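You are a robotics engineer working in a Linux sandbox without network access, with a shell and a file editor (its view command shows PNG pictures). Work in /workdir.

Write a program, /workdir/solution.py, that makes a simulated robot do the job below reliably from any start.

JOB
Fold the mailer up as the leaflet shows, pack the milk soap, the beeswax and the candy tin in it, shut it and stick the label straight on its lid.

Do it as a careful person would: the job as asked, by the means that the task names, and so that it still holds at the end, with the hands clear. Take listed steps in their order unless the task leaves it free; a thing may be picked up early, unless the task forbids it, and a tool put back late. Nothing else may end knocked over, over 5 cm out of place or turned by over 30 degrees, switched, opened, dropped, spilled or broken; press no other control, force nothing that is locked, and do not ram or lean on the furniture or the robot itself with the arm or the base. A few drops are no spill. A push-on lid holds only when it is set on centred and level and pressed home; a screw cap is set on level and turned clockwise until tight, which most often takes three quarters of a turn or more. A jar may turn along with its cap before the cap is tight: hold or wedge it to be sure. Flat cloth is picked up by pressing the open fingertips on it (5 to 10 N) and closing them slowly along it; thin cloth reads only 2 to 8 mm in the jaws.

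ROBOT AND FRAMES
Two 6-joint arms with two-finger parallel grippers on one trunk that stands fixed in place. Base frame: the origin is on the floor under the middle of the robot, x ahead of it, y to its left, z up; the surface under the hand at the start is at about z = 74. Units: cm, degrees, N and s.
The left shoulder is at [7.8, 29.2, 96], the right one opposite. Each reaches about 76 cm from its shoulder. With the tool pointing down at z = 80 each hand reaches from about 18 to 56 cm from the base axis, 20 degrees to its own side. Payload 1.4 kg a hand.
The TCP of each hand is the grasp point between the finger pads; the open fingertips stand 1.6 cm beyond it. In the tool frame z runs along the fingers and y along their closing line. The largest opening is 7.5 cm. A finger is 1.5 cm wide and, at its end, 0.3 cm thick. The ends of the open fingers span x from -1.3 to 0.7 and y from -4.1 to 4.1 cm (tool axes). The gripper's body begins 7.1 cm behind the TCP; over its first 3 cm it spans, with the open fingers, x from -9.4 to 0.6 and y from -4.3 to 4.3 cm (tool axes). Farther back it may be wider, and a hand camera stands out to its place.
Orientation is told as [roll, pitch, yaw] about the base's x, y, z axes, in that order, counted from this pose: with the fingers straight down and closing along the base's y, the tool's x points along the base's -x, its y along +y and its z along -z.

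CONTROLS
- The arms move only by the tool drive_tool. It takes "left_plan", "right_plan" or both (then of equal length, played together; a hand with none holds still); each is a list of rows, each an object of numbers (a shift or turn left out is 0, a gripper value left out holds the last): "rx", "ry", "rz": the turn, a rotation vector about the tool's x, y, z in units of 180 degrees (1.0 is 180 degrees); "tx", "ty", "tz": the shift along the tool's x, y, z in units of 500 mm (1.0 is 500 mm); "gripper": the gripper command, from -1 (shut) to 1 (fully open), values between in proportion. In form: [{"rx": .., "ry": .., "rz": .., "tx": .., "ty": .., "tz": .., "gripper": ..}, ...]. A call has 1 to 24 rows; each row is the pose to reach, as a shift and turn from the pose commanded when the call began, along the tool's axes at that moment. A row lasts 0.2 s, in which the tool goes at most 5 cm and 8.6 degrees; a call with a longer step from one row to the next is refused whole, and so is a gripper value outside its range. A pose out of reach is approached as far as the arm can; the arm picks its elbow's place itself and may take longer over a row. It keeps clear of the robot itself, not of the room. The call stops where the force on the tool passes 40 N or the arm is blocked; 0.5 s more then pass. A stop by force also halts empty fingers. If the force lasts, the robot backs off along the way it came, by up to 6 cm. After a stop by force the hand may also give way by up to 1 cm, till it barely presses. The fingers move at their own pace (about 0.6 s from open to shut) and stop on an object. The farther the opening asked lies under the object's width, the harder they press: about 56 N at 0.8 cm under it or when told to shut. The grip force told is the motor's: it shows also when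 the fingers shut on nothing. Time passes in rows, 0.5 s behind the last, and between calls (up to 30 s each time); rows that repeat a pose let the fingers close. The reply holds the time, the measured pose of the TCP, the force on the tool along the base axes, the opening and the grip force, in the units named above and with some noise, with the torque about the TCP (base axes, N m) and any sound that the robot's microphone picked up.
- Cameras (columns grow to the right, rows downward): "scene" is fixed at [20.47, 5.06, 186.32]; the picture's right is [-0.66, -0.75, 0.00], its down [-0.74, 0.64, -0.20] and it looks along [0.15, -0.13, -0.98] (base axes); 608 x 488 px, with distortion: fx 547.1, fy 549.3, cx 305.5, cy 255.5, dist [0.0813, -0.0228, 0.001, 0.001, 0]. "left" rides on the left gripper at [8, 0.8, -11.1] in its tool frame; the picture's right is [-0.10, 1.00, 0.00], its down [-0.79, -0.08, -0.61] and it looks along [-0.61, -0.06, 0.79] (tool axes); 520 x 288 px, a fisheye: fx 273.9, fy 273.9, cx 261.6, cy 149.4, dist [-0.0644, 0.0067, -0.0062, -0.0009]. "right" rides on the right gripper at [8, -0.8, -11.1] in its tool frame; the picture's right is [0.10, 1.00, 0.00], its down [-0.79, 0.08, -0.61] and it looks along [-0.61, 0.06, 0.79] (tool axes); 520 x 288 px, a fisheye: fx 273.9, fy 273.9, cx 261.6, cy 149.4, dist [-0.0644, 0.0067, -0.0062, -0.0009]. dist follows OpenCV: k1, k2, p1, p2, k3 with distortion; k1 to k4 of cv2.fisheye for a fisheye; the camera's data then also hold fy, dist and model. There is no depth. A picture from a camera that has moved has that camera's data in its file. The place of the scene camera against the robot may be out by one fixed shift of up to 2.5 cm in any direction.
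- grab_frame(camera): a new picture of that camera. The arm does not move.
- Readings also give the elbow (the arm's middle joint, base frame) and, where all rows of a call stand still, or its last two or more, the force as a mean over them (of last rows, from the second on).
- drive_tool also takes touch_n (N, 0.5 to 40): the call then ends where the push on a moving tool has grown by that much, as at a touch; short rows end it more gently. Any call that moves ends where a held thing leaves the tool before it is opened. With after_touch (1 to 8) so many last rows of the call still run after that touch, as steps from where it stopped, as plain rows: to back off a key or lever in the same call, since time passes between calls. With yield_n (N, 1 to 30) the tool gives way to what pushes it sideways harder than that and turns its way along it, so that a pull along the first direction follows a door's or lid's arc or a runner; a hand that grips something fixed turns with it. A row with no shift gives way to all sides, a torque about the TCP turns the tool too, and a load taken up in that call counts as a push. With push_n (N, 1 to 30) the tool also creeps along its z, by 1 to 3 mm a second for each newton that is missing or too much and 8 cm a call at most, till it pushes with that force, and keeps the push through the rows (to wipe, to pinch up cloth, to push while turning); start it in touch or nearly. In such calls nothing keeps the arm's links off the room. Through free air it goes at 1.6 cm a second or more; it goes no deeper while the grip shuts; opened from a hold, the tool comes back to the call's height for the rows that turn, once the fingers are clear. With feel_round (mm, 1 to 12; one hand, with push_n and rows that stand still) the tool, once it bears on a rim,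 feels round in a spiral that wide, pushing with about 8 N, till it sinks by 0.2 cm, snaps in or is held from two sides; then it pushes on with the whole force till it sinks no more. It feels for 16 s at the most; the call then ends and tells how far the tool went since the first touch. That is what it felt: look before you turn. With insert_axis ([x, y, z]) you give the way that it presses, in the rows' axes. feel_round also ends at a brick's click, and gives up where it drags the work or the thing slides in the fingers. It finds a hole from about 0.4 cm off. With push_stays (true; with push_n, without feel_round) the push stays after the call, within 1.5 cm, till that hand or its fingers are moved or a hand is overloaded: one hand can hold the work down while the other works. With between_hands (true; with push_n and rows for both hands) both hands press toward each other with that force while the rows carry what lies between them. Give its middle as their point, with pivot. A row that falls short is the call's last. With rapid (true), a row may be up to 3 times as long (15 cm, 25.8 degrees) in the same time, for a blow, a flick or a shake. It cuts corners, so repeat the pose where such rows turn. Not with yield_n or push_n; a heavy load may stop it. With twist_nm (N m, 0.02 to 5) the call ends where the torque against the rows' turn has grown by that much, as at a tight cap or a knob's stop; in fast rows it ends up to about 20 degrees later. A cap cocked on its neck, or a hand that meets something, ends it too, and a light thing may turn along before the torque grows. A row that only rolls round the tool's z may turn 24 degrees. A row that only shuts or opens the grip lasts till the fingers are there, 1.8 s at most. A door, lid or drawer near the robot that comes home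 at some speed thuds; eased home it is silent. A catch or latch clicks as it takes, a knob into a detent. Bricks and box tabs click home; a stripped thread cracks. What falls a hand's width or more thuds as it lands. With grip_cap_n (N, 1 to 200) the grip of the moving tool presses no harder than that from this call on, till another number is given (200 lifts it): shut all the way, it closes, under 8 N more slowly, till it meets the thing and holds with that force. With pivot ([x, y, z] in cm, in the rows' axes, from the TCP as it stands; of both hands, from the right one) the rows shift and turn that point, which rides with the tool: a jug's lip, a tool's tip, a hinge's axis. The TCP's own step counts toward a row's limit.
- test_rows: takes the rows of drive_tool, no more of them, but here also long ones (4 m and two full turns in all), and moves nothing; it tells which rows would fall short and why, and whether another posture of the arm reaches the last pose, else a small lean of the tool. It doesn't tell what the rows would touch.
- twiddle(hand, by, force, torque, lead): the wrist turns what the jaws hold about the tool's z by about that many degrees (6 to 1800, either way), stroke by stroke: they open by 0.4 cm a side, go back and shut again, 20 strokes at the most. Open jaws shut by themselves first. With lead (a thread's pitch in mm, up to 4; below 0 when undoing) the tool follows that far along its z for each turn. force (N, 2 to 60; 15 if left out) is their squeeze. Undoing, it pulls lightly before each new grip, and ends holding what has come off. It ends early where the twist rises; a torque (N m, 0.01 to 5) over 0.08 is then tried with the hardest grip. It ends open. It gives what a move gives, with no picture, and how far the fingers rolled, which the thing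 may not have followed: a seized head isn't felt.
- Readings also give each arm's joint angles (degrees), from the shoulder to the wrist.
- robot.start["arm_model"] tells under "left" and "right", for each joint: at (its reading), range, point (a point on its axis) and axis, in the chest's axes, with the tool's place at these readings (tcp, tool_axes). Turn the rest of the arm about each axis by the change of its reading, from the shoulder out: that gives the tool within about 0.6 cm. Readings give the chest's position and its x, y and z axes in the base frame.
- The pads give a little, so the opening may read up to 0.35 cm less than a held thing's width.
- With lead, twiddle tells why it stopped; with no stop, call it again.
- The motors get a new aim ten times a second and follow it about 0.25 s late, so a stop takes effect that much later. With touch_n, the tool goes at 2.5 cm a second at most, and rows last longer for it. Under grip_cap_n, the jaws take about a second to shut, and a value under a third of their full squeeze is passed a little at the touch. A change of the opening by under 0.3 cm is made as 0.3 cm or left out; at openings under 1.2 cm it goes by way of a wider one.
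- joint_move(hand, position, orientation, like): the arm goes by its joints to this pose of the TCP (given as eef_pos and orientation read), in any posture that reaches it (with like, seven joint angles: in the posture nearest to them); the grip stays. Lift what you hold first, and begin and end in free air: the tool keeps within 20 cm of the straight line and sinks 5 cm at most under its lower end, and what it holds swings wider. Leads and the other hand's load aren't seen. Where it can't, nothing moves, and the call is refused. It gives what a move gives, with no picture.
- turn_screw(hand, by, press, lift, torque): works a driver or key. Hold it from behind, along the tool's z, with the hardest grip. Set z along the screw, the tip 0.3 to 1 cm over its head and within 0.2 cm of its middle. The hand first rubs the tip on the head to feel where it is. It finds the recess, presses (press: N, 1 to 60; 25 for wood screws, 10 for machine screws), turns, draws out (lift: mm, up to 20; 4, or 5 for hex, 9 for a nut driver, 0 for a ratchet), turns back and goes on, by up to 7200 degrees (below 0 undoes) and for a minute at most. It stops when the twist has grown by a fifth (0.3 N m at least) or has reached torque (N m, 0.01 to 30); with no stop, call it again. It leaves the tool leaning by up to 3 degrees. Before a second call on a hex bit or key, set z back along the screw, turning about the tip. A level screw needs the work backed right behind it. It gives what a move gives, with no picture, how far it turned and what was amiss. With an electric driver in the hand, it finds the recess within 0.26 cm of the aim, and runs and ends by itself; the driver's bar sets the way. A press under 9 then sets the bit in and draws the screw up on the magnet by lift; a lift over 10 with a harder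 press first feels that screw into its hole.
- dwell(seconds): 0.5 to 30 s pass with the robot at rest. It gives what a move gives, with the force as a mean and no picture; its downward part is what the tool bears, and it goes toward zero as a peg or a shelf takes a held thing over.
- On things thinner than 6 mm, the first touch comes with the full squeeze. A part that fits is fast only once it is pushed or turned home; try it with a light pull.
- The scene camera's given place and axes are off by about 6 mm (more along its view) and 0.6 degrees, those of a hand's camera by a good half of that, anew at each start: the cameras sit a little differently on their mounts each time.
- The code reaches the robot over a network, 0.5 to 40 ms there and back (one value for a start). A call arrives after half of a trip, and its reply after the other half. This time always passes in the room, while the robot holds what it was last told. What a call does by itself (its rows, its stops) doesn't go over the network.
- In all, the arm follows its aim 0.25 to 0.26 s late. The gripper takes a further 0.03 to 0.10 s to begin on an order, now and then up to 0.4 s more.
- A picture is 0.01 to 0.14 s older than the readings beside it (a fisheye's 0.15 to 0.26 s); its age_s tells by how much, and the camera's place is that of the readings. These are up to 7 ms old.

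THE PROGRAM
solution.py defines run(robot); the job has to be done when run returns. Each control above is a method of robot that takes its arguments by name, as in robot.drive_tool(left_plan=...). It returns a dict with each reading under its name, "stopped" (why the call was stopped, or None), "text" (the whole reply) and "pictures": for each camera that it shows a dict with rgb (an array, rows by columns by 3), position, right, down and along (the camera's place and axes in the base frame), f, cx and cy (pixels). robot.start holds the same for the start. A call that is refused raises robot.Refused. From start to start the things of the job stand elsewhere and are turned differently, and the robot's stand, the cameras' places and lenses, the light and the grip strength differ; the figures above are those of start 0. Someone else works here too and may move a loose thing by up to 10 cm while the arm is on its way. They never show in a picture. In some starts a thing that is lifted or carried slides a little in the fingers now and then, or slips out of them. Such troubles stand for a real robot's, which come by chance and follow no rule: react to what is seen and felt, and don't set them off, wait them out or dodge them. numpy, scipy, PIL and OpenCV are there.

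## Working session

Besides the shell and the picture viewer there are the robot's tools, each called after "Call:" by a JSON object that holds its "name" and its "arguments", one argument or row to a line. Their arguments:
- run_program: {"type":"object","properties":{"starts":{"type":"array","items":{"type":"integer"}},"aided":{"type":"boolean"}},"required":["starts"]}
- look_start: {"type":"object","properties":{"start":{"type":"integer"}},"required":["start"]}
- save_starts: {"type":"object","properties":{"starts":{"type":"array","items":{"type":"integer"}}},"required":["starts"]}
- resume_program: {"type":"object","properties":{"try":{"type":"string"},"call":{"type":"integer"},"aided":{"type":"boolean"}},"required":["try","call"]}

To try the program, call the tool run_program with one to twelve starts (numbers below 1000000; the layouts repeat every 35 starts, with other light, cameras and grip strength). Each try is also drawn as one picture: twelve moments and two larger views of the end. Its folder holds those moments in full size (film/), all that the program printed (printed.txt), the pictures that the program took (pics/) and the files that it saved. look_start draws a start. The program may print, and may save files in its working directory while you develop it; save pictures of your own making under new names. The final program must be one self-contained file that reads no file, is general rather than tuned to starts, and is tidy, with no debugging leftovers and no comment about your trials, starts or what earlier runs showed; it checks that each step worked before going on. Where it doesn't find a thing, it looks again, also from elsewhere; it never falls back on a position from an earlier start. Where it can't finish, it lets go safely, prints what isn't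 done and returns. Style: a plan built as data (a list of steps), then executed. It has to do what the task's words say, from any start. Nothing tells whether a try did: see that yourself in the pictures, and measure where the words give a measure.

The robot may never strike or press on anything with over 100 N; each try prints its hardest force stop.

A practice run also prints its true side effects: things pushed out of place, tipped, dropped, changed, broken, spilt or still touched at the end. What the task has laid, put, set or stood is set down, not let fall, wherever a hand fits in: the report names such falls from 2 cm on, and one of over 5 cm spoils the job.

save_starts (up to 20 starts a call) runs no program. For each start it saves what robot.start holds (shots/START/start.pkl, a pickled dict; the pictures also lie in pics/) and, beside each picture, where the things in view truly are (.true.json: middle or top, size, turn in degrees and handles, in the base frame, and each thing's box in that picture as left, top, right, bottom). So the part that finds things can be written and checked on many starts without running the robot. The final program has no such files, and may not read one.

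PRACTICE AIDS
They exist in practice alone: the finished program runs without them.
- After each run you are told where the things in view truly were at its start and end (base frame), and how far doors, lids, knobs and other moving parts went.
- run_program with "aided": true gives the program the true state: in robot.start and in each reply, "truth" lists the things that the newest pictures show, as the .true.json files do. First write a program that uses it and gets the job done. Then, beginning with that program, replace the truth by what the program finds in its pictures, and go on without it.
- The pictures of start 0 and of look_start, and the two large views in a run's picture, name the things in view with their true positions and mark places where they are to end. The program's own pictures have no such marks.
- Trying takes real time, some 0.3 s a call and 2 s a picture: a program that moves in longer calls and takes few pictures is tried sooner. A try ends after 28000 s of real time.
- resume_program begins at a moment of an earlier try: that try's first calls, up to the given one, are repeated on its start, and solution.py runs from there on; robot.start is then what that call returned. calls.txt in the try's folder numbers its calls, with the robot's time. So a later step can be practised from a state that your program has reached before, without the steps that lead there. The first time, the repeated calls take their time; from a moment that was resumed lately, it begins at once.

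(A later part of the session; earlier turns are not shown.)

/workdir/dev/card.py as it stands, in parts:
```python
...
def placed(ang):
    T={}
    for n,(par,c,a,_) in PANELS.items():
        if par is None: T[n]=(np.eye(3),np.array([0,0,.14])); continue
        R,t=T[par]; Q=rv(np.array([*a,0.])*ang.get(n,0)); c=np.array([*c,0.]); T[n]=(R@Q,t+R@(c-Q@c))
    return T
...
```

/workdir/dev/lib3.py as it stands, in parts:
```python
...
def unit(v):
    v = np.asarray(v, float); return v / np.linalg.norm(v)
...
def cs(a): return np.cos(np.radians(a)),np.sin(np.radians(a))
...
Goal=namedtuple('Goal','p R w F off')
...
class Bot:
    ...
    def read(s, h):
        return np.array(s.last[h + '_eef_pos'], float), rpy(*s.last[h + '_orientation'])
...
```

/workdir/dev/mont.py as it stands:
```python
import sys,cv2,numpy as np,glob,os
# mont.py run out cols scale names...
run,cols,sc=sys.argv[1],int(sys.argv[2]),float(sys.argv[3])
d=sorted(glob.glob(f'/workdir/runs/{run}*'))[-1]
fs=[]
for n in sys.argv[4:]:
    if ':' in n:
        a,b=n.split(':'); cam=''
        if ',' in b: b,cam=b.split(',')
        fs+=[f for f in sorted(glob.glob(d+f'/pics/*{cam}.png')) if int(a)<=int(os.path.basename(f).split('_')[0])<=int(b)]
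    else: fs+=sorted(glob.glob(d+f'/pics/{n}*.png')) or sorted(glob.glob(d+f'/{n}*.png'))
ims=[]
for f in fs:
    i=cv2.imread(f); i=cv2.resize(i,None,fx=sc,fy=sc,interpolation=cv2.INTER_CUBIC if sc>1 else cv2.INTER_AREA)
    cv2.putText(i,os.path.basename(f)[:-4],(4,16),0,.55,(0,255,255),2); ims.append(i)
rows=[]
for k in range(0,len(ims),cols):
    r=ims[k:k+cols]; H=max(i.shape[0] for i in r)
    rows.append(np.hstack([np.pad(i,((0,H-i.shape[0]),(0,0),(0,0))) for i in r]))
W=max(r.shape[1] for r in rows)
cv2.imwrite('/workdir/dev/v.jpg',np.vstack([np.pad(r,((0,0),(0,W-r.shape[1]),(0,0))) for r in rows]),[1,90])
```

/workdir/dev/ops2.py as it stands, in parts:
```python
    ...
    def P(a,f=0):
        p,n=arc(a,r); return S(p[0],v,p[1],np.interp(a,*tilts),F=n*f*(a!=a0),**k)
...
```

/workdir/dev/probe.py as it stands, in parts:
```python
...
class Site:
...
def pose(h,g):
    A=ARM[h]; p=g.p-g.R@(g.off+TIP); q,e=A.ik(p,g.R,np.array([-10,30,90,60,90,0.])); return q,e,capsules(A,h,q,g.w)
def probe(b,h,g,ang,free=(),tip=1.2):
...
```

```bash
cd /workdir; cat runs/038_start28/printed.txt | cut -c1-220 | sed 's/ | M \[[^]]*\]/ |/' | sed -n 21,38p; python3 dev/mont.py 038 3 0.8 $(ls runs/038_start28/pics/*.png | tail -4 | xargs -n1 basename | sed 's/.png//'); tail -3 runs/038_start28/calls.txt
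```

```text
roll 115 r at [-1.2 -5.3  4.2] err [-0.2 -0.5 -0.5] F [-2. -1.  2.] w 6.22 | 1.0 t0 back 83 beL -11 beR 90 feL -10 feR 93 front 90 inR 51 outR 90 topR 78
roll 135 r at [-1.  -5.9  3.2] err [-0.  -0.3 -0.1] F [-1. -0.  2.] w 4.76 | 1.0 t0 back 83 beL -11 beR 90 feL -10 feR 93 front 90 inR 60 outR 90 topR 84
roll 155 r at [-0.9 -6.6  2.8] err [0.1 0.3 0.4] F [-0.  0.  3.] w 3.19 | 1.0 t0 back 84 beL -11 beR 90 feL -10 feR 93 front 90 inR 66 outR 90 topR 87
roll 180 r at [-1.  -9.   2.5] err [-0.  -0.1  0.5] F [-1. -3.  3.] w 0.87 | 1.0 t0 back 84 beL -11 beR 90 feL -10 feR 90 front 90 inR 104 outR 90 topR 76
| M [38.6, 9.5, 74.2] 1.0 t0 back 84 beL -11 beR 90 feL -10 feR 90 front 90 inR 104 outR 90 topR 76
| M [38.6, 9.5, 74.1] 1.0 t0 back 84 beL -11 beR 90 feL -10 feR 90 front 90 inR 104 outR 90 topR 76
pinch r at [-6.  -3.8  3.7] err [-0.3  0.2 -0.1] F [ 0. -1.  1.] w 0.25 | 1.0 t0 back 83 beL -11 beR 90 feL -10 feR 90 front 90 inR 104 outR 90 topR 76
held r at [-5.6 -4.3  3.5] err [-0.1 -0.5 -0.3] F [-2. -1. 20.] w 0.22 | 1.0 t0 back 83 beL -11 beR 90 feL -10 feR 90 front 90 inR 104 outR 90 topR 76
ear l at [4.4 5.  4.3] err [ 1.  -0.5  1. ] F [-1.  1.  2.] w 0.0 | 1.0 t0 back 83 beL 159 beR 90 feL -10 feR 90 front 90 inR 104 outR 90 topR 76
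| M [38.9, 2.9, 74.2] 1.0 t0 back 83 beL 90 beR 90 feL -10 feR 90 front 90 inR 104 outR 90 topR 76
ear l at [-4.   5.4  3.2] err [-0.6 -0.1 -0.1] F [ 3.  2. -0.] w 0.0 | 1.0 t0 back 83 beL 90 beR 90 feL 170 feR 90 front 90 inR 104 outR 90 topR 76
| M [38.9, 2.9, 74.1] 1.0 t0 back 83 beL 90 beR 90 feL 95 feR 90 front 90 inR 104 outR 90 topR 76
walk -0.5 l at [-1.  23.1  1. ] err [-0.2  0.5 -0.3] F [-0.  5.  1.] w 3.81 | 1.0 t0 back 83 beL 90 beR 90 feL 95 feR 90 front 91 inL 3 inR 104 outR 90 topL 3 topR 76
in l at [-1.6 22.9  0.2] err [-0.1  1.6 -1. ] F [-2.  3.  1.] w 3.81 | 1.0 t0 back 83 beL 90 beR 90 feL 95 feR 90 front 91 inR 104 outR 90 topR 76
wall 100 l at [-0.9  7.8 10.6] err [ 0.1 -0.2  0.1] F [-1.  3.  0.] w 4.51 | 1.0 t0 back 83 beL 90 beR 90 feL 95 feR 90 front 91 inL 10 inR 104 outL 90 outR 90 topL 12 topR 76
| M [38.9, 2.8, 74.2] 1.0 t0 back 83 beL 90 beR 90 feL 95 feR 90 front 91 inR 104 outL 44 outR 90 topR 76
| M [38.9, 2.8, 74.2] 1.0 t0 back 83 beL 90 beR 90 feL 95 feR 90 front 91 inR 104 outL 44 outR 90 topR 76
wall 90 l at [-1.3  9.5 10.8] err [-0.3 -0.3  0.1] F [ 1.  0. -2.] w 3.02 | 1.0 t0 back 83 beL 90 beR 90 feL 95 feR 90 front 91 inL 2 inR 104 outL 89 outR 90 topL 3 topR 76
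141 312.3 s drive_tool
142 315.8 s drive_tool
143 315.8 s grab_frame
```

View /workdir/dev/v.jpg

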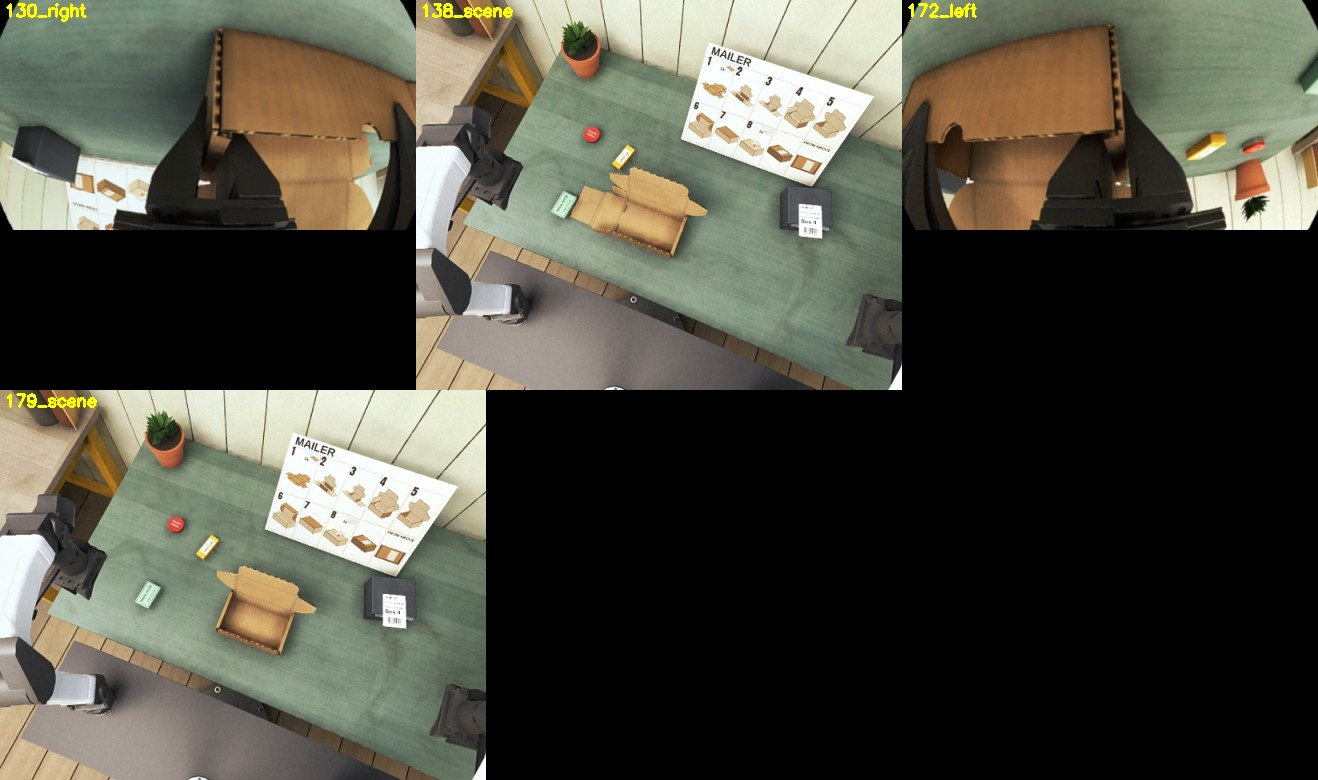

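```bash
cd /workdir/dev
cat > ops4.py <<'E'
def along(frame,p,axis,cam,w=0,F=Z3,finger=None,x=0):
    Q,t=frame; z=unit(Q@axis); c=Q@cam; c=unit(c-c@z*z); R=np.c_[c,np.cross(z,c),z]
    return Goal(Q@p+t,R,w,Q@np.asarray(F,float),np.array([x,0 if finger is None else np.sign(R[:,1]@Q@finger)*w/2,0]))
def pframe(M,name,**ang):
    R,t=placed(ang)[name]; return M[1]@R,M[1]@t+M[0]
def wingpose(M,h,phi,lam,w=0,out=0,psi=50,s=6.3,d=3.9,back=85,F=Z3):
    sg=1 if h=='left' else -1; n='wingL' if sg>0 else 'wingR'; c,si=cs(psi); ax=np.array([-c,-sg*si,0])
    return along(pframe(M,n,back=back,lid=lam+90-back,**{n:phi}),np.array([12.13+s,sg*(8.2+d),0])-ax*out,ax,[-si,sg*c,0],w)._replace(F=np.asarray(F,float))
E
cat > t4.py <<'E'
from probe import *
exec(open('ops4.py').read())
for x,y in ((39,3),(44,3),(48,3),(44,8)):
  for psi in (35,50):
    b=Site(x,y,0); print('site',x,y,'psi',psi)
    for phi,lam,out in ((0,-5,5),(0,-5,0),(50,0,0),(97,5,0),(97,38,0),(92,38,5)):
        ang=dict(front=90,back=85,lid=lam+5,wingL=phi,wingR=phi,**{k+n:90 for k in ('fe','be','out','top','in') for n in 'LR'})
        G={h:wingpose(b.M,h,phi,lam,psi=psi,out=out,w=2*(out>0)) for h in HANDS}; P={h:pose(h,G[h]) for h in HANDS}
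        print('  ',phi,lam,'gap %.1f'%gap(P['left'][2],P['right'][2]).min(),*[(P[h][0].round().astype(int),probe(b,h,G[h],ang,('wingL','wingR'))[:2]) for h in HANDS])
E
python3 t4.py | sed 's/array//g; s/np.float64//g' | cut -c1-200
```

```text
site 39 3 psi 35
   0 -5 gap 22.6 (([  7,  34,  74,  71,  55, -81]), [(4.1, 'margin'), (5.8, 'slant>tuck')]) (([ 15,  35,  73,  66,  55, -72]), [(5.4, 'margin'), (5.8, 'slant>tuck')])
   0 -5 gap 16.9 (([ 11,  35,  82,  60,  55, -77]), [(1.6, 'back>tuck'), (2.4, 'slant>lid')]) (([ 19,  37,  79,  56,  56, -67]), [(1.6, 'back>tuck'), (2.4, 'slant>lid')])
   50 0 gap 13.0 (([ 21,  10, 121,  16,  79, -16]), [(1.0, 'back>tuck'), (2.4, 'slant>lid')]) (([ 30,  15, 115,  16,  84,  -8]), [(1.0, 'back>tuck'), (2.4, 'slant>lid')])
   97 5 gap -0.5 (([ 37,  12, 121,  16, 116,  37]), [(0.2, 'back>tuck'), (2.3, 'slant>lid')]) (([ 45,  20, 109,  23, 120,  44]), [(0.2, 'back>tuck'), (2.3, 'slant>lid')])
   97 38 gap 1.5 (([ 51,  22, 155, -58, 142,  28]), [(0.2, 'back>tuck'), (2.3, 'slant>lid')]) (([ 58,  26, 142, -45, 148,  34]), [(0.2, 'back>tuck'), (2.3, 'slant>lid')])
   92 38 gap 1.9 (([ 60,  12, 162, -52, 147,  29]), [(-0.7, 'body'), (3.3, 'margin')]) (([ 66,  18, 148, -38, 152,  36]), [(-0.7, 'body'), (4.0, 'fin>outR')])
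site 39 3 psi 50
   0 -5 gap 30.4 (([  0,  35,  80,  70,  40, -90]), [(4.5, 'margin'), (7.6, 'slant>lid')]) (([  8,  33,  83,  59,  40, -77]), [(7.3, 'margin'), (7.6, 'slant>lid')])
   0 -5 gap 22.7 (([  5,  35,  88,  56,  40, -82]), [(3.6, 'slant>lid'), (3.9, 'back>tuck')]) (([ 13,  35,  89,  46,  41, -69]), [(3.6, 'slant>lid'), (3.9, 'back>tuck')])
   50 0 gap 17.3 (([ 18,   4, 138,  -9,  74, -14]), [(3.6, 'slant>lid'), (3.7, 'back>tuck')]) (([ 29,   8, 133, -11,  81,  -7]), [(3.6, 'slant>lid'), (3.7, 'back>tuck')])
   97 5 gap -1.3 (([ 43,   9, 135,  -6, 128,  34]), [(2.9, 'back>tuck'), (3.6, 'slant>lid')]) (([ 50,  17, 122,   2, 133,  42]), [(2.9, 'back>tuck'), (3.6, 'slant>lid')])
   97 38 gap 4.1 (([ 55,  46, 157, -88, 151,   8]), [(-39.4, 'margin'), (-2.9, 'table')]) (([ 62,  46, 144, -88, 157,  10]), [(-11.4, 'margin'), (-1.9, 'table')])
   92 38 gap 6.0 (([ 65,  46, 167, -88, 156,   6]), [(-53.8, 'margin'), (-3.3, 'body')]) (([ 70,  45, 151, -88, 162,   8]), [(-20.9, 'margin'), (-2.1, 'table')])
site 44 3 psi 35
   0 -5 gap 22.6 (([  6,  49,  49,  82,  55, -82]), [(1.4, 'margin'), (5.8, 'slant>tuck')]) (([ 13,  50,  47,  78,  55, -74]), [(2.4, 'margin'), (5.8, 'slant>tuck')])
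   0 -5 gap 16.9 (([ 10,  48,  61,  70,  55, -78]), [(1.6, 'back>tuck'), (2.4, 'slant>lid')]) (([ 17,  50,  56,  66,  55, -69]), [(1.6, 'back>tuck'), (2.4, 'slant>lid')])
   50 0 gap 13.0 (([ 18,  20, 108,  19,  78, -18]), [(1.0, 'back>tuck'), (2.4, 'slant>lid')]) (([ 26,  24, 102,  19,  82, -11]), [(1.0, 'back>tuck'), (2.4, 'slant>lid')])
   97 5 gap 0.4 (([ 33,  20, 111,  16, 114,  33]), [(0.2, 'back>tuck'), (2.3, 'slant>lid')]) (([ 40,  27, 100,  23, 117,  39]), [(0.2, 'back>tuck'), (2.3, 'slant>lid')])
   97 38 gap 2.8 (([ 44,  27, 147, -59, 135,  22]), [(0.2, 'back>tuck'), (2.3, 'slant>lid')]) (([ 51,  31, 136, -48, 142,  27]), [(0.2, 'back>tuck'), (2.3, 'slant>lid')])
   92 38 gap 3.8 (([ 50,  18, 156, -58, 138,  21]), [(4.0, 'fin>outL'), (4.1, 'fin>front')]) (([ 57,  23, 144, -46, 144,  27]), [(4.0, 'fin>outR'), (4.1, 'fin>front')])
site 44 3 psi 50
   0 -5 gap 30.4 (([  0,  49,  57,  79,  40, -90]), [(2.2, 'margin'), (7.6, 'slant>lid')]) (([  7,  46,  61,  69,  40, -79]), [(4.9, 'margin'), (7.6, 'slant>lid')])
   0 -5 gap 22.7 (([  5,  47,  67,  65,  40, -83]), [(3.6, 'slant>lid'), (3.9, 'back>tuck')]) (([ 12,  47,  68,  56,  40, -71]), [(3.6, 'slant>lid'), (3.9, 'back>tuck')])
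   50 0 gap 17.3 (([ 16,  13, 126,  -7,  72, -16]), [(3.6, 'slant>lid'), (3.7, 'back>tuck')]) (([ 25,  17, 122,  -8,  78, -10]), [(3.6, 'slant>lid'), (3.7, 'back>tuck')])
   97 5 gap -0.2 (([ 37,  16, 126,  -8, 124,  29]), [(2.9, 'back>tuck'), (3.6, 'slant>lid')]) (([ 44,  23, 115,   0, 129,  36]), [(2.9, 'back>tuck'), (3.6, 'slant>lid')])
   97 38 gap 4.8 (([ 47,  46, 149, -88, 142,   7]), [(-28.3, 'margin'), (-2.8, 'table')]) (([ 54,  48, 137, -88, 149,   8]), [(-4.7, 'margin'), (-1.4, 'table')])
   92 38 gap 6.6 (([ 54,  46, 161, -88, 145,   4]), [(-49.1, 'margin'), (-2.6, 'table')]) (([ 61,  46, 146, -88, 152,   5]), [(-19.2, 'margin'), (-2.1, 'table')])
site 48 3 psi 35
   0 -5 gap 23.0 (([  6,  59,  32,  88,  55, -82]), [(-30.7, 'margin'), (5.7, 'slant>tuck')]) (([ 12,  61,  27,  85,  55, -74]), [(-22.0, 'margin'), (5.8, 'back>tuck')])
   0 -5 gap 16.9 (([  9,  65,  29,  85,  55, -79]), [(0.7, 'margin'), (1.6, 'back>tuck')]) (([ 16,  72,  14,  87,  55, -71]), [(-0.4, 'margin'), (1.6, 'back>tuck')])
   50 0 gap 13.0 (([ 17,  27,  97,  23,  77, -20]), [(1.0, 'back>tuck'), (2.4, 'slant>lid')]) (([ 24,  31,  91,  24,  81, -13]), [(1.0, 'back>tuck'), (2.4, 'slant>lid')])
   97 5 gap 1.0 (([ 30,  26, 102,  18, 112,  30]), [(0.2, 'back>tuck'), (2.3, 'slant>lid')]) (([ 36,  33,  90,  25, 116,  36]), [(0.2, 'back>tuck'), (2.3, 'slant>lid')])
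   97 38 gap 3.5 (([ 39,  30, 140, -57, 130,  20]), [(0.2, 'back>tuck'), (2.3, 'slant>lid')]) (([ 46,  34, 129, -48, 137,  24]), [(0.2, 'back>tuck'), (2.3, 'slant>lid')])
   92 38 gap 4.7 (([ 43,  22, 150, -59, 132,  17]), [(4.0, 'fin>outL'), (4.1, 'fin>front')]) (([ 51,  26, 139, -49, 139,  22]), [(4.0, 'fin>outR'), (4.1, 'fin>front')])
site 48 3 psi 50
   0 -5 gap 30.4 (([  0,  69,  18,  88,  40, -90]), [(-22.0, 'margin'), (7.8, 'slant>lid')]) (([  7,  63,  31,  83,  40, -80]), [(1.2, 'margin'), (7.6, 'slant>lid')])
   0 -5 gap 22.7 (([  4,  60,  43,  77,  40, -83]), [(2.8, 'margin'), (3.6, 'slant>lid')]) (([ 11,  59,  45,  68,  40, -73]), [(3.6, 'slant>lid'), (3.9, 'back>tuck')])
   50 0 gap 17.3 (([ 14,  20, 116,  -4,  70, -17]), [(3.6, 'slant>lid'), (3.7, 'back>tuck')]) (([ 22,  24, 112,  -4,  77, -12]), [(3.6, 'slant>lid'), (3.7, 'back>tuck')])
   97 5 gap 0.5 (([ 33,  22, 118,  -8, 122,  26]), [(2.9, 'back>tuck'), (3.6, 'slant>lid')]) (([ 40,  29, 107,   0, 127,  32]), [(2.9, 'back>tuck'), (3.6, 'slant>lid')])
   97 38 gap 5.3 (([ 42,  47, 141, -88, 137,   7]), [(-16.3, 'margin'), (-2.2, 'table')]) (([ 49,  49, 131, -86, 144,   7]), [(-1.0, 'table'), (0.4, 'margin')])
   92 38 gap 7.0 (([ 47,  46, 154, -88, 138,   4]), [(-38.7, 'margin'), (-2.8, 'table')]) (([ 54,  47, 141, -88, 146,   4]), [(-12.8, 'margin'), (-1.8, 'table')])
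site 44 8 psi 35
   0 -5 gap 22.6 (([  0,  50,  48,  87,  55, -90]), [(0.2, 'margin'), (5.8, 'slant>tuck')]) (([ 19,  54,  40,  77,  56, -67]), [(2.6, 'margin'), (5.8, 'slant>tuck')])
   0 -5 gap 16.9 (([  4,  48,  61,  74,  55, -85]), [(1.6, 'back>tuck'), (2.4, 'slant>lid')]) (([ 22,  54,  49,  66,  56, -63]), [(1.6, 'back>tuck'), (2.4, 'slant>lid')])
   50 0 gap 13.0 (([ 11,  17, 111,  20,  74, -25]), [(1.0, 'back>tuck'), (2.4, 'slant>lid')]) (([32, 29, 95, 21, 86, -6]), [(1.0, 'back>tuck'), (2.4, 'slant>lid')])
   97 5 gap 0.7 (([ 26,  14, 118,  12, 110,  26]), [(0.2, 'back>tuck'), (2.3, 'slant>lid')]) (([ 45,  34,  88,  30, 120,  44]), [(0.2, 'back>tuck'), (2.3, 'slant>lid')])
   97 38 gap 2.9 (([ 36,  25, 155, -68, 128,  18]), [(0.2, 'back>tuck'), (2.3, 'slant>lid')]) (([ 56,  35, 125, -38, 146,  32]), [(0.2, 'back>tuck'), (2.3, 'slant>lid')])
   92 38 gap 3.9 (([ 41,  15, 165, -68, 130,  16]), [(2.5, 'margin'), (4.0, 'fin>outL')]) (([ 62,  28, 132, -36, 148,  31]), [(4.0, 'fin>outR'), (4.1, 'fin>front')])
site 44 8 psi 50
   0 -5 gap 30.4 (([  -6,   53,   50,   88,   41, -100]), [(-2.8, 'margin'), (7.5, 'slant>lid')]) (([ 13,  46,  62,  61,  41, -69]), [(6.7, 'margin'), (7.6, 'slant>lid')])
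   0 -5 gap 22.7 (([ -2,  49,  63,  74,  40, -92]), [(3.5, 'margin'), (3.6, 'slant>lid')]) (([ 18,  48,  67,  50,  42, -63]), [(3.6, 'slant>lid'), (3.9, 'back>tuck')])
   50 0 gap 17.3 (([  7,  11, 128,  -4,  65, -23]), [(3.6, 'slant>lid'), (3.7, 'back>tuck')]) (([ 32,  21, 116,  -7,  84,  -5]), [(3.6, 'slant>lid'), (3.7, 'back>tuck')])
   97 5 gap 0.0 (([ 30,  11, 134, -14, 119,  24]), [(2.9, 'back>tuck'), (3.6, 'slant>lid')]) (([ 49,  30, 103,   8, 132,  41]), [(2.9, 'back>tuck'), (3.6, 'slant>lid')])
   97 38 gap 5.4 (([ 39,  46, 159, -88, 134,   7]), [(-52.0, 'margin'), (-3.2, 'table')]) (([ 59,  50, 127, -82, 154,   9]), [(-1.0, 'table'), (0.2, 'body')])
   92 38 gap 8.5 (([ 46,  46, 174, -88, 137,   4]), [(-81.8, 'margin'), (-3.9, 'body')]) (([ 65,  48, 135, -88, 156,   6]), [(-0.9, 'table'), (0.0, 'margin')])
```

```bash
cd /workdir; ls; ls dev
```

```text
dev
pics
runs
shots
solution.py
start0
cal2.pkl
cal27.pkl
cal28.pkl
calfit.py
calfit2.py
calfit3.py
calfit4.py
cam.py
caps.npy
card.py
chk.py
col.pkl
colchk.py
colfit.py
colfit2.py
colfit3.py
colfit4.py
colfit5.py
dry.py
dry.txt
e1.py
e10.py
e11.py
e12.py
e13.py
e14.py
e15.py
e16.py
e17.py
e18.py
e19.py
e2.py
e20.py
e21.py
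e22.py
e23.py
e24.py
e25.py
e3.py
e4.py
e5.py
e6.py
e7.py
e8.py
e9.py
flat.py
geo.py
geom.py
kfit.py
kin.py
lay.py
leaf.png
lib0.py
lib1.py
lib2.py
lib3.py
log.pkl
m0.jpg
m1.jpg
m2.jpg
mk.sh
mont.py
ops.py
ops2.py
ops3.py
ops4.py
ortho.png
ortho.py
probe.py
prof.py
s28.py
summ.py
t1.py
t2.py
t3.py
t4.py
v.jpg
viz.py
```

```bash
cd /workdir/dev; cat lib3.py; cat mk.sh; cat s28.py
```

```text
import time, json, pickle
from collections import namedtuple
import numpy as np, cv2
from scipy.spatial.transform import Rotation as Rot
np.set_printoptions(precision=2, suppress=True, linewidth=200)
R0 = np.diag([-1.0, 1.0, -1.0])
DRY=False; HANDS=('left','right'); OTHER={'left':'right','right':'left'}
def rpy(r, p, y):
    return Rot.from_euler('xyz', [r, p, y], degrees=True).as_matrix() @ R0
def unit(v):
    v = np.asarray(v, float); return v / np.linalg.norm(v)
def rv(w): return Rot.from_rotvec(np.radians(np.asarray(w,float))).as_matrix()
def lg(R): return np.degrees(Rot.from_matrix(R).as_rotvec())
def cs(a): return np.cos(np.radians(a)),np.sin(np.radians(a))
TIP=np.array([0,0,1.6]); KJ=np.array([80,80,80,10,10,10.]); FR=np.array([.3,.6,.35,.3,.4,.35]); Z3=np.zeros(3); UP=np.array([0,0,1.])
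Goal=namedtuple('Goal','p R w F off')
def rebase(g,off): return g._replace(p=g.p+g.R@(off-g.off),off=off)
def mix(a,b,f): return Goal(a.p+(b.p-a.p)*f,a.R@rv(lg(a.R.T@b.R)*f),a.w+(b.w-a.w)*f,a.F+(b.F-a.F)*f,a.off+(b.off-a.off)*f)
class Side:
    """u = the way a hand works, v = across it toward the robot, z up"""
    def __init__(s,o,u,v=None):
        u=unit(u); n=np.cross(UP,u); s.det=np.sign(n@(v if v is not None else [-1,0,0])); s.o=np.array(o,float); s.B=np.c_[u,n*s.det,UP]
    def __call__(s,u,v,z,tilt=0,lean=0,yaw=0,spin=0,w=0,F=Z3,finger=0,x=0):
        R=rv([0,0,yaw])@rv([0,-tilt,0])@rv([-lean,0,0])@rv([0,0,spin])@np.array([[0,1,0],[1,0,0],[0,0,-1.]])
        return Goal(s.o+s.B@[u,v,z],s.B@R*[1,s.det,1],w,s.B@np.asarray(F,float),np.array([x,finger*w/2*s.det,0]))
class Bot:
    def __init__(s, robot, cal, M):
        s.r = robot; s.last = robot.start; s.cmd = {}; s.cal=cal; s.M=M; s.aimed={}; s.lag={}; s.qd={}
        s.arm={h:Arm(AM[h]) for h in HANDS}; s.ang={k:0 for k in PANELS}; s.things={}; s.fails=0; s.synced=False; s.free=(); s.trace={h:[] for h in HANDS}
        for h in HANDS: s.reset(h)
    def reset(s,h):
        s.cmd[h]=s.read(h); s.aimed[h]=Goal(*s.wpose(h),s.aimed[h].w if h in s.aimed else s.last[h+'_grip_width'],Z3,Z3); s.lag[h]=np.zeros(6); s.qd[h]=s.q(h)
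    def read(s, h):
        return np.array(s.last[h + '_eef_pos'], float), rpy(*s.last[h + '_orientation'])
    def q(s,h): return s.arm[h].ik(*s.read(h),np.array(s.last[h+'_joint angles'])[s.arm[h].idx])[0]
    def wpose(s,h):
        A=s.arm[h]; x=s.cal[h]; p,R,pts,_=A.fk(s.q(h)+x[:6])
        W=rv([x[15],x[16],0]); p=W@(p-pts[0])+pts[0]+x[12:15]; R=W@R
        return p+R@TIP,R
    def joints(s,h,p,R,q):
        A=s.arm[h]; x=s.cal[h]; p=p-R@TIP
        W=rv([x[15],x[16],0]); p=W.T@(p-x[12:15]-A.pt[0])+A.pt[0]; R=W.T@R
        lim=A.lim.copy(); A.lim=lim+x[:6,None]; q2,e=A.ik(p,R,q+x[:6]); A.lim=lim
        if e>0.3: print('UNREACHABLE',h,round(e,1),q2)
        if e>2 and not DRY: raise SystemExit
        return q2-x[:6]
    def go(s, step=4.0, turn=6.5, hold=0, opts={}, **goal):
        goal={h:(w if isinstance(w,list) else [w]) for h,w in goal.items()}
        paths={h:[] for h in goal}; cur={h:s.aimed[h] for h in goal}
        for k in range(len(next(iter(goal.values())))):
            seg={h:(cur[h] if cur[h].w!=w[k].w else rebase(cur[h],w[k].off),w[k]) for h,w in goal.items()}
            n=max(int(np.ceil(max(1,np.linalg.norm(b.p-a.p)/step,np.linalg.norm(lg(a.R.T@b.R))/turn,np.linalg.norm(b.F-a.F)/4,abs(a.w-b.w)/2))) for a,b in seg.values())
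            for h,(a,b) in seg.items(): paths[h]+=[mix(a,b,i/n) for i in range(1,n+1)]; cur[h]=b
        rp={}
        for h,P in paths.items():
            A=s.arm[h]; rp[h]=[]; q0=s.qd[h]
            for g in P+[P[-1]]*hold:
                q=s.joints(h,g.p-g.R@g.off,g.R,q0); s.lag[h]=np.clip(s.lag[h]+3*(q-q0),-FR,FR); q0=q
                pp,RR,pts,ax=A.fk(q); tau=np.cross(ax,(pp+RR@(TIP+g.off)-pts)/100)@g.F
                rp[h].append((*A.fk(q+s.lag[h]+np.degrees(tau/KJ))[:2],g.w,q))
            s.aimed[h]=P[-1]; s.qd[h]=q
        fine={h:[] for h in rp}; prev={h:s.cmd[h] for h in rp}
        for k in range(len(next(iter(rp.values())))):
            n=max(int(np.ceil(max(1,np.linalg.norm(P[k][0]-prev[h][0])/4.8,np.linalg.norm(lg(prev[h][1].T@P[k][1]))/8.3))) for h,P in rp.items())
            for h,P in rp.items():
                (p0,Ra),(p,R,w,q)=prev[h][:2],P[k]; s.trace[h]+=[(q,w)]*n; fine[h]+=[(p0+(p-p0)*i/n,Ra@rv(lg(Ra.T@R)*i/n),w) for i in range(1,n+1)]; prev[h]=P[k]
        return s.play(fine, opts)
    def rows(s, h, poses):
        p0, Ra = s.cmd[h]; out = []
        for p, R, w in poses:
            v=np.r_[Ra.T @ (p - p0) / 50, lg(Ra.T @ R)/180, np.clip(w/3.75-1,-1,1)]
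            out.append(dict(zip(('tx','ty','tz','rx','ry','rz','gripper'),map(float,v))))
        return out
    def play(s, paths, opts={}):
        n = len(next(iter(paths.values())))
        for i in range(0, n, 24):
            a = {h + '_plan': s.rows(h, P[i:i + 24]) for h, P in paths.items()}
            s.last = s.r.drive_tool(**a, **opts)
            for h, P in paths.items(): s.cmd[h] = P[i:i + 24][-1][:2]
            extra=[l for l in s.last['text'].split('\n') if not l.startswith(('time','left_','right_','chest','left joints','right joints','stops so far'))]
            if extra: print('  >>',extra)
            if s.last['stopped'] or any('short' in l for l in extra):
                for h in HANDS: s.reset(h)
                s.fails+=1
                if s.fails>2: raise SystemExit
                break
        return s.last
    def do(s,h,*goals,**k): return s.go(**{h:list(goals)},**k)
    def raise_(s,h,dz,**k):
        g=s.aimed[h]; s.do(h,*([g._replace(F=Z3)] if g.F.any() else []),g._replace(p=g.p+UP*dz,F=Z3),**k)
    def show(s, h, tag=''):
        L = s.last; p,R=s.wpose(h); c,Q=s.M; g=s.aimed[h]; p=p+R@g.off
        print(tag, h[0], 'at', (Q.T@(p-c)).round(1),'err',(Q.T@(p-g.p)).round(1), 'F', (Q.T@L[h + '_contact_force']).round(0), 'w', L[h + '_grip_width'],end=' '); s.truth()
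    def truth(s,r=None,pr=True):
        o=''
        for t in (r or s.last).get('truth',[]):
            s.things[t['name']]=t
            if t['name']=='mailer': o='M %s %s t%s'%(t['centre'],t['yaw']+90,t['tilt'])
            elif 'now' in t: s.ang[TN[t['name'][7:]]]=t['now']
        if pr: print('|',o,' '.join('%s %.0f'%(k,v) for k,v in sorted(s.ang.items()) if abs(v)>1.5))
    def exp(s,*free,**ang):
        s.free=free
        if DRY: s.ang.update(ang)
    def sync(s):
        if DRY and s.synced: return
        s.synced=True
        s.truth(pr=False)
        if 'mailer' in s.things: m=s.things['mailer']; s.M=(np.r_[m['centre'][:2],74.],rv([0,0,m['yaw']+90]))
    def look(s, *cs):
        for c in cs: r = s.r.grab_frame(camera=c); s.truth(r,False)
        return r
    def parked(s,h): return Goal(np.array([27,42 if h=='left' else -42,96.]),R0,s.aimed[h].w,Z3,Z3)
    def park(s,*hs): s.go(**{h:s.parked(h) for h in hs or HANDS})
    def side(s,x,y,ux,uy):
        c,Q=s.M; return Side(c+Q@[x,y,0],Q@[ux,uy,0])
    def home(s,*hs):
        for h in hs or HANDS:
            g=s.parked(h); q=s.joints(h,g.p,g.R,np.array([-10,0,90,88,90,0.])); p,R=s.arm[h].fk(q)[:2]
            s.last=s.r.joint_move(hand=h,position=list(map(float,p)),orientation=list(map(float,Rot.from_matrix(R@R0).as_euler('xyz',degrees=True))))
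            s.cmd[h]=(p,R); s.aimed[h]=g; s.lag[h]=np.zeros(6); s.qd[h]=q
cd /workdir/dev; cat lib3.py kin.py card.py s28.py ops.py ops2.py ops3.py $1.py > ../solution.py; shift; python3 dry.py 28 "$@" > dry.txt 2>&1; head -40 dry.txt
AM={'left': {'at': [-43.12, 23.4, 0.0, 81.58, 74.35, 90.5, -42.86], 'range': [[-148.0, 173.0], [-88.0, 118.0], [0.0, 0.0], [2.0, 175.0], [-88.0, 88.0], [2.0, 178.0], [-118.0, 118.0]], 'point': [[6.0, 30.0, -4.09], [7.46, 31.37, 0.0], [7.46, 31.37, 0.0], [15.11, 38.53, 24.23], [33.52, 55.77, 23.69], [36.47, 58.53, 16.34], [33.59, 55.88, 12.76]], 'axis': [[0.0, 0.0, -1.0], [-0.6836, 0.7299, 0.0], [0.0, 0.0, 0.0], [-0.6836, 0.7299, 0.0], [-0.6836, 0.7299, 0.0], [0.7298, 0.6835, 0.0118], [-0.0026, -0.0145, 0.9999]], 'slides': [False, False, False, False, False, False, False], 'tcp': [29.23, 56.05, -0.35], 'tool_axes': [[-1.0, -0.0047, -0.0026], [-0.0047, 0.9999, 0.0145], [0.0026, 0.0145, -0.9999]]}, 'right': {'at': [-25.93, 5.64, 0.0, 104.34, 69.65, 90.63, -25.57], 'range': [[-148.0, 173.0], [-88.0, 118.0], [0.0, 0.0], [2.0, 175.0], [-88.0, 88.0], [2.0, 178.0], [-118.0, 118.0]], 'point': [[6.0, -30.0, -4.09], [7.8, -30.87, 0.0], [7.8, -30.87, 0.0], [10.13, -32.01, 26.27], [32.69, -42.97, 23.54], [36.28, -44.72, 16.16], [32.73, -43.04, 12.61]], 'axis': [[0.0, 0.0, 1.0], [0.4373, 0.8993, 0.0], [0.0, 0.0, 0.0], [0.4373, 0.8993, 0.0], [0.4373, 0.8993, 0.0], [-0.8993, 0.4373, -0.0063], [0.0009, -0.0126, -0.9999]], 'slides': [False, False, False, False, False, False, False], 'tcp': [28.34, -43.18, -0.5], 'tool_axes': [[-1.0, 0.0062, -0.0009], [0.0063, 0.9999, -0.0126], [0.0009, -0.0126, -0.9999]]}}
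CAL={'left':np.array([0.67,1.05,0.12,-1.94,0.47,1.,-0.29,-0.29,0.15,-0.5,0.12,0.03,-0.28,0.37,0.02,-0.28,-0.91]),
'right':np.array([-0.56,-0.34,0.98,-4.77,-1.01,-2.89,0.19,-0.25,-0.07,0.17,0.,0.04,-1.93,0.34,0.02,-0.05,-0.53])}
M0=(np.array([38.9,-1.3,74.0]),rv([0,0,-9]))
```

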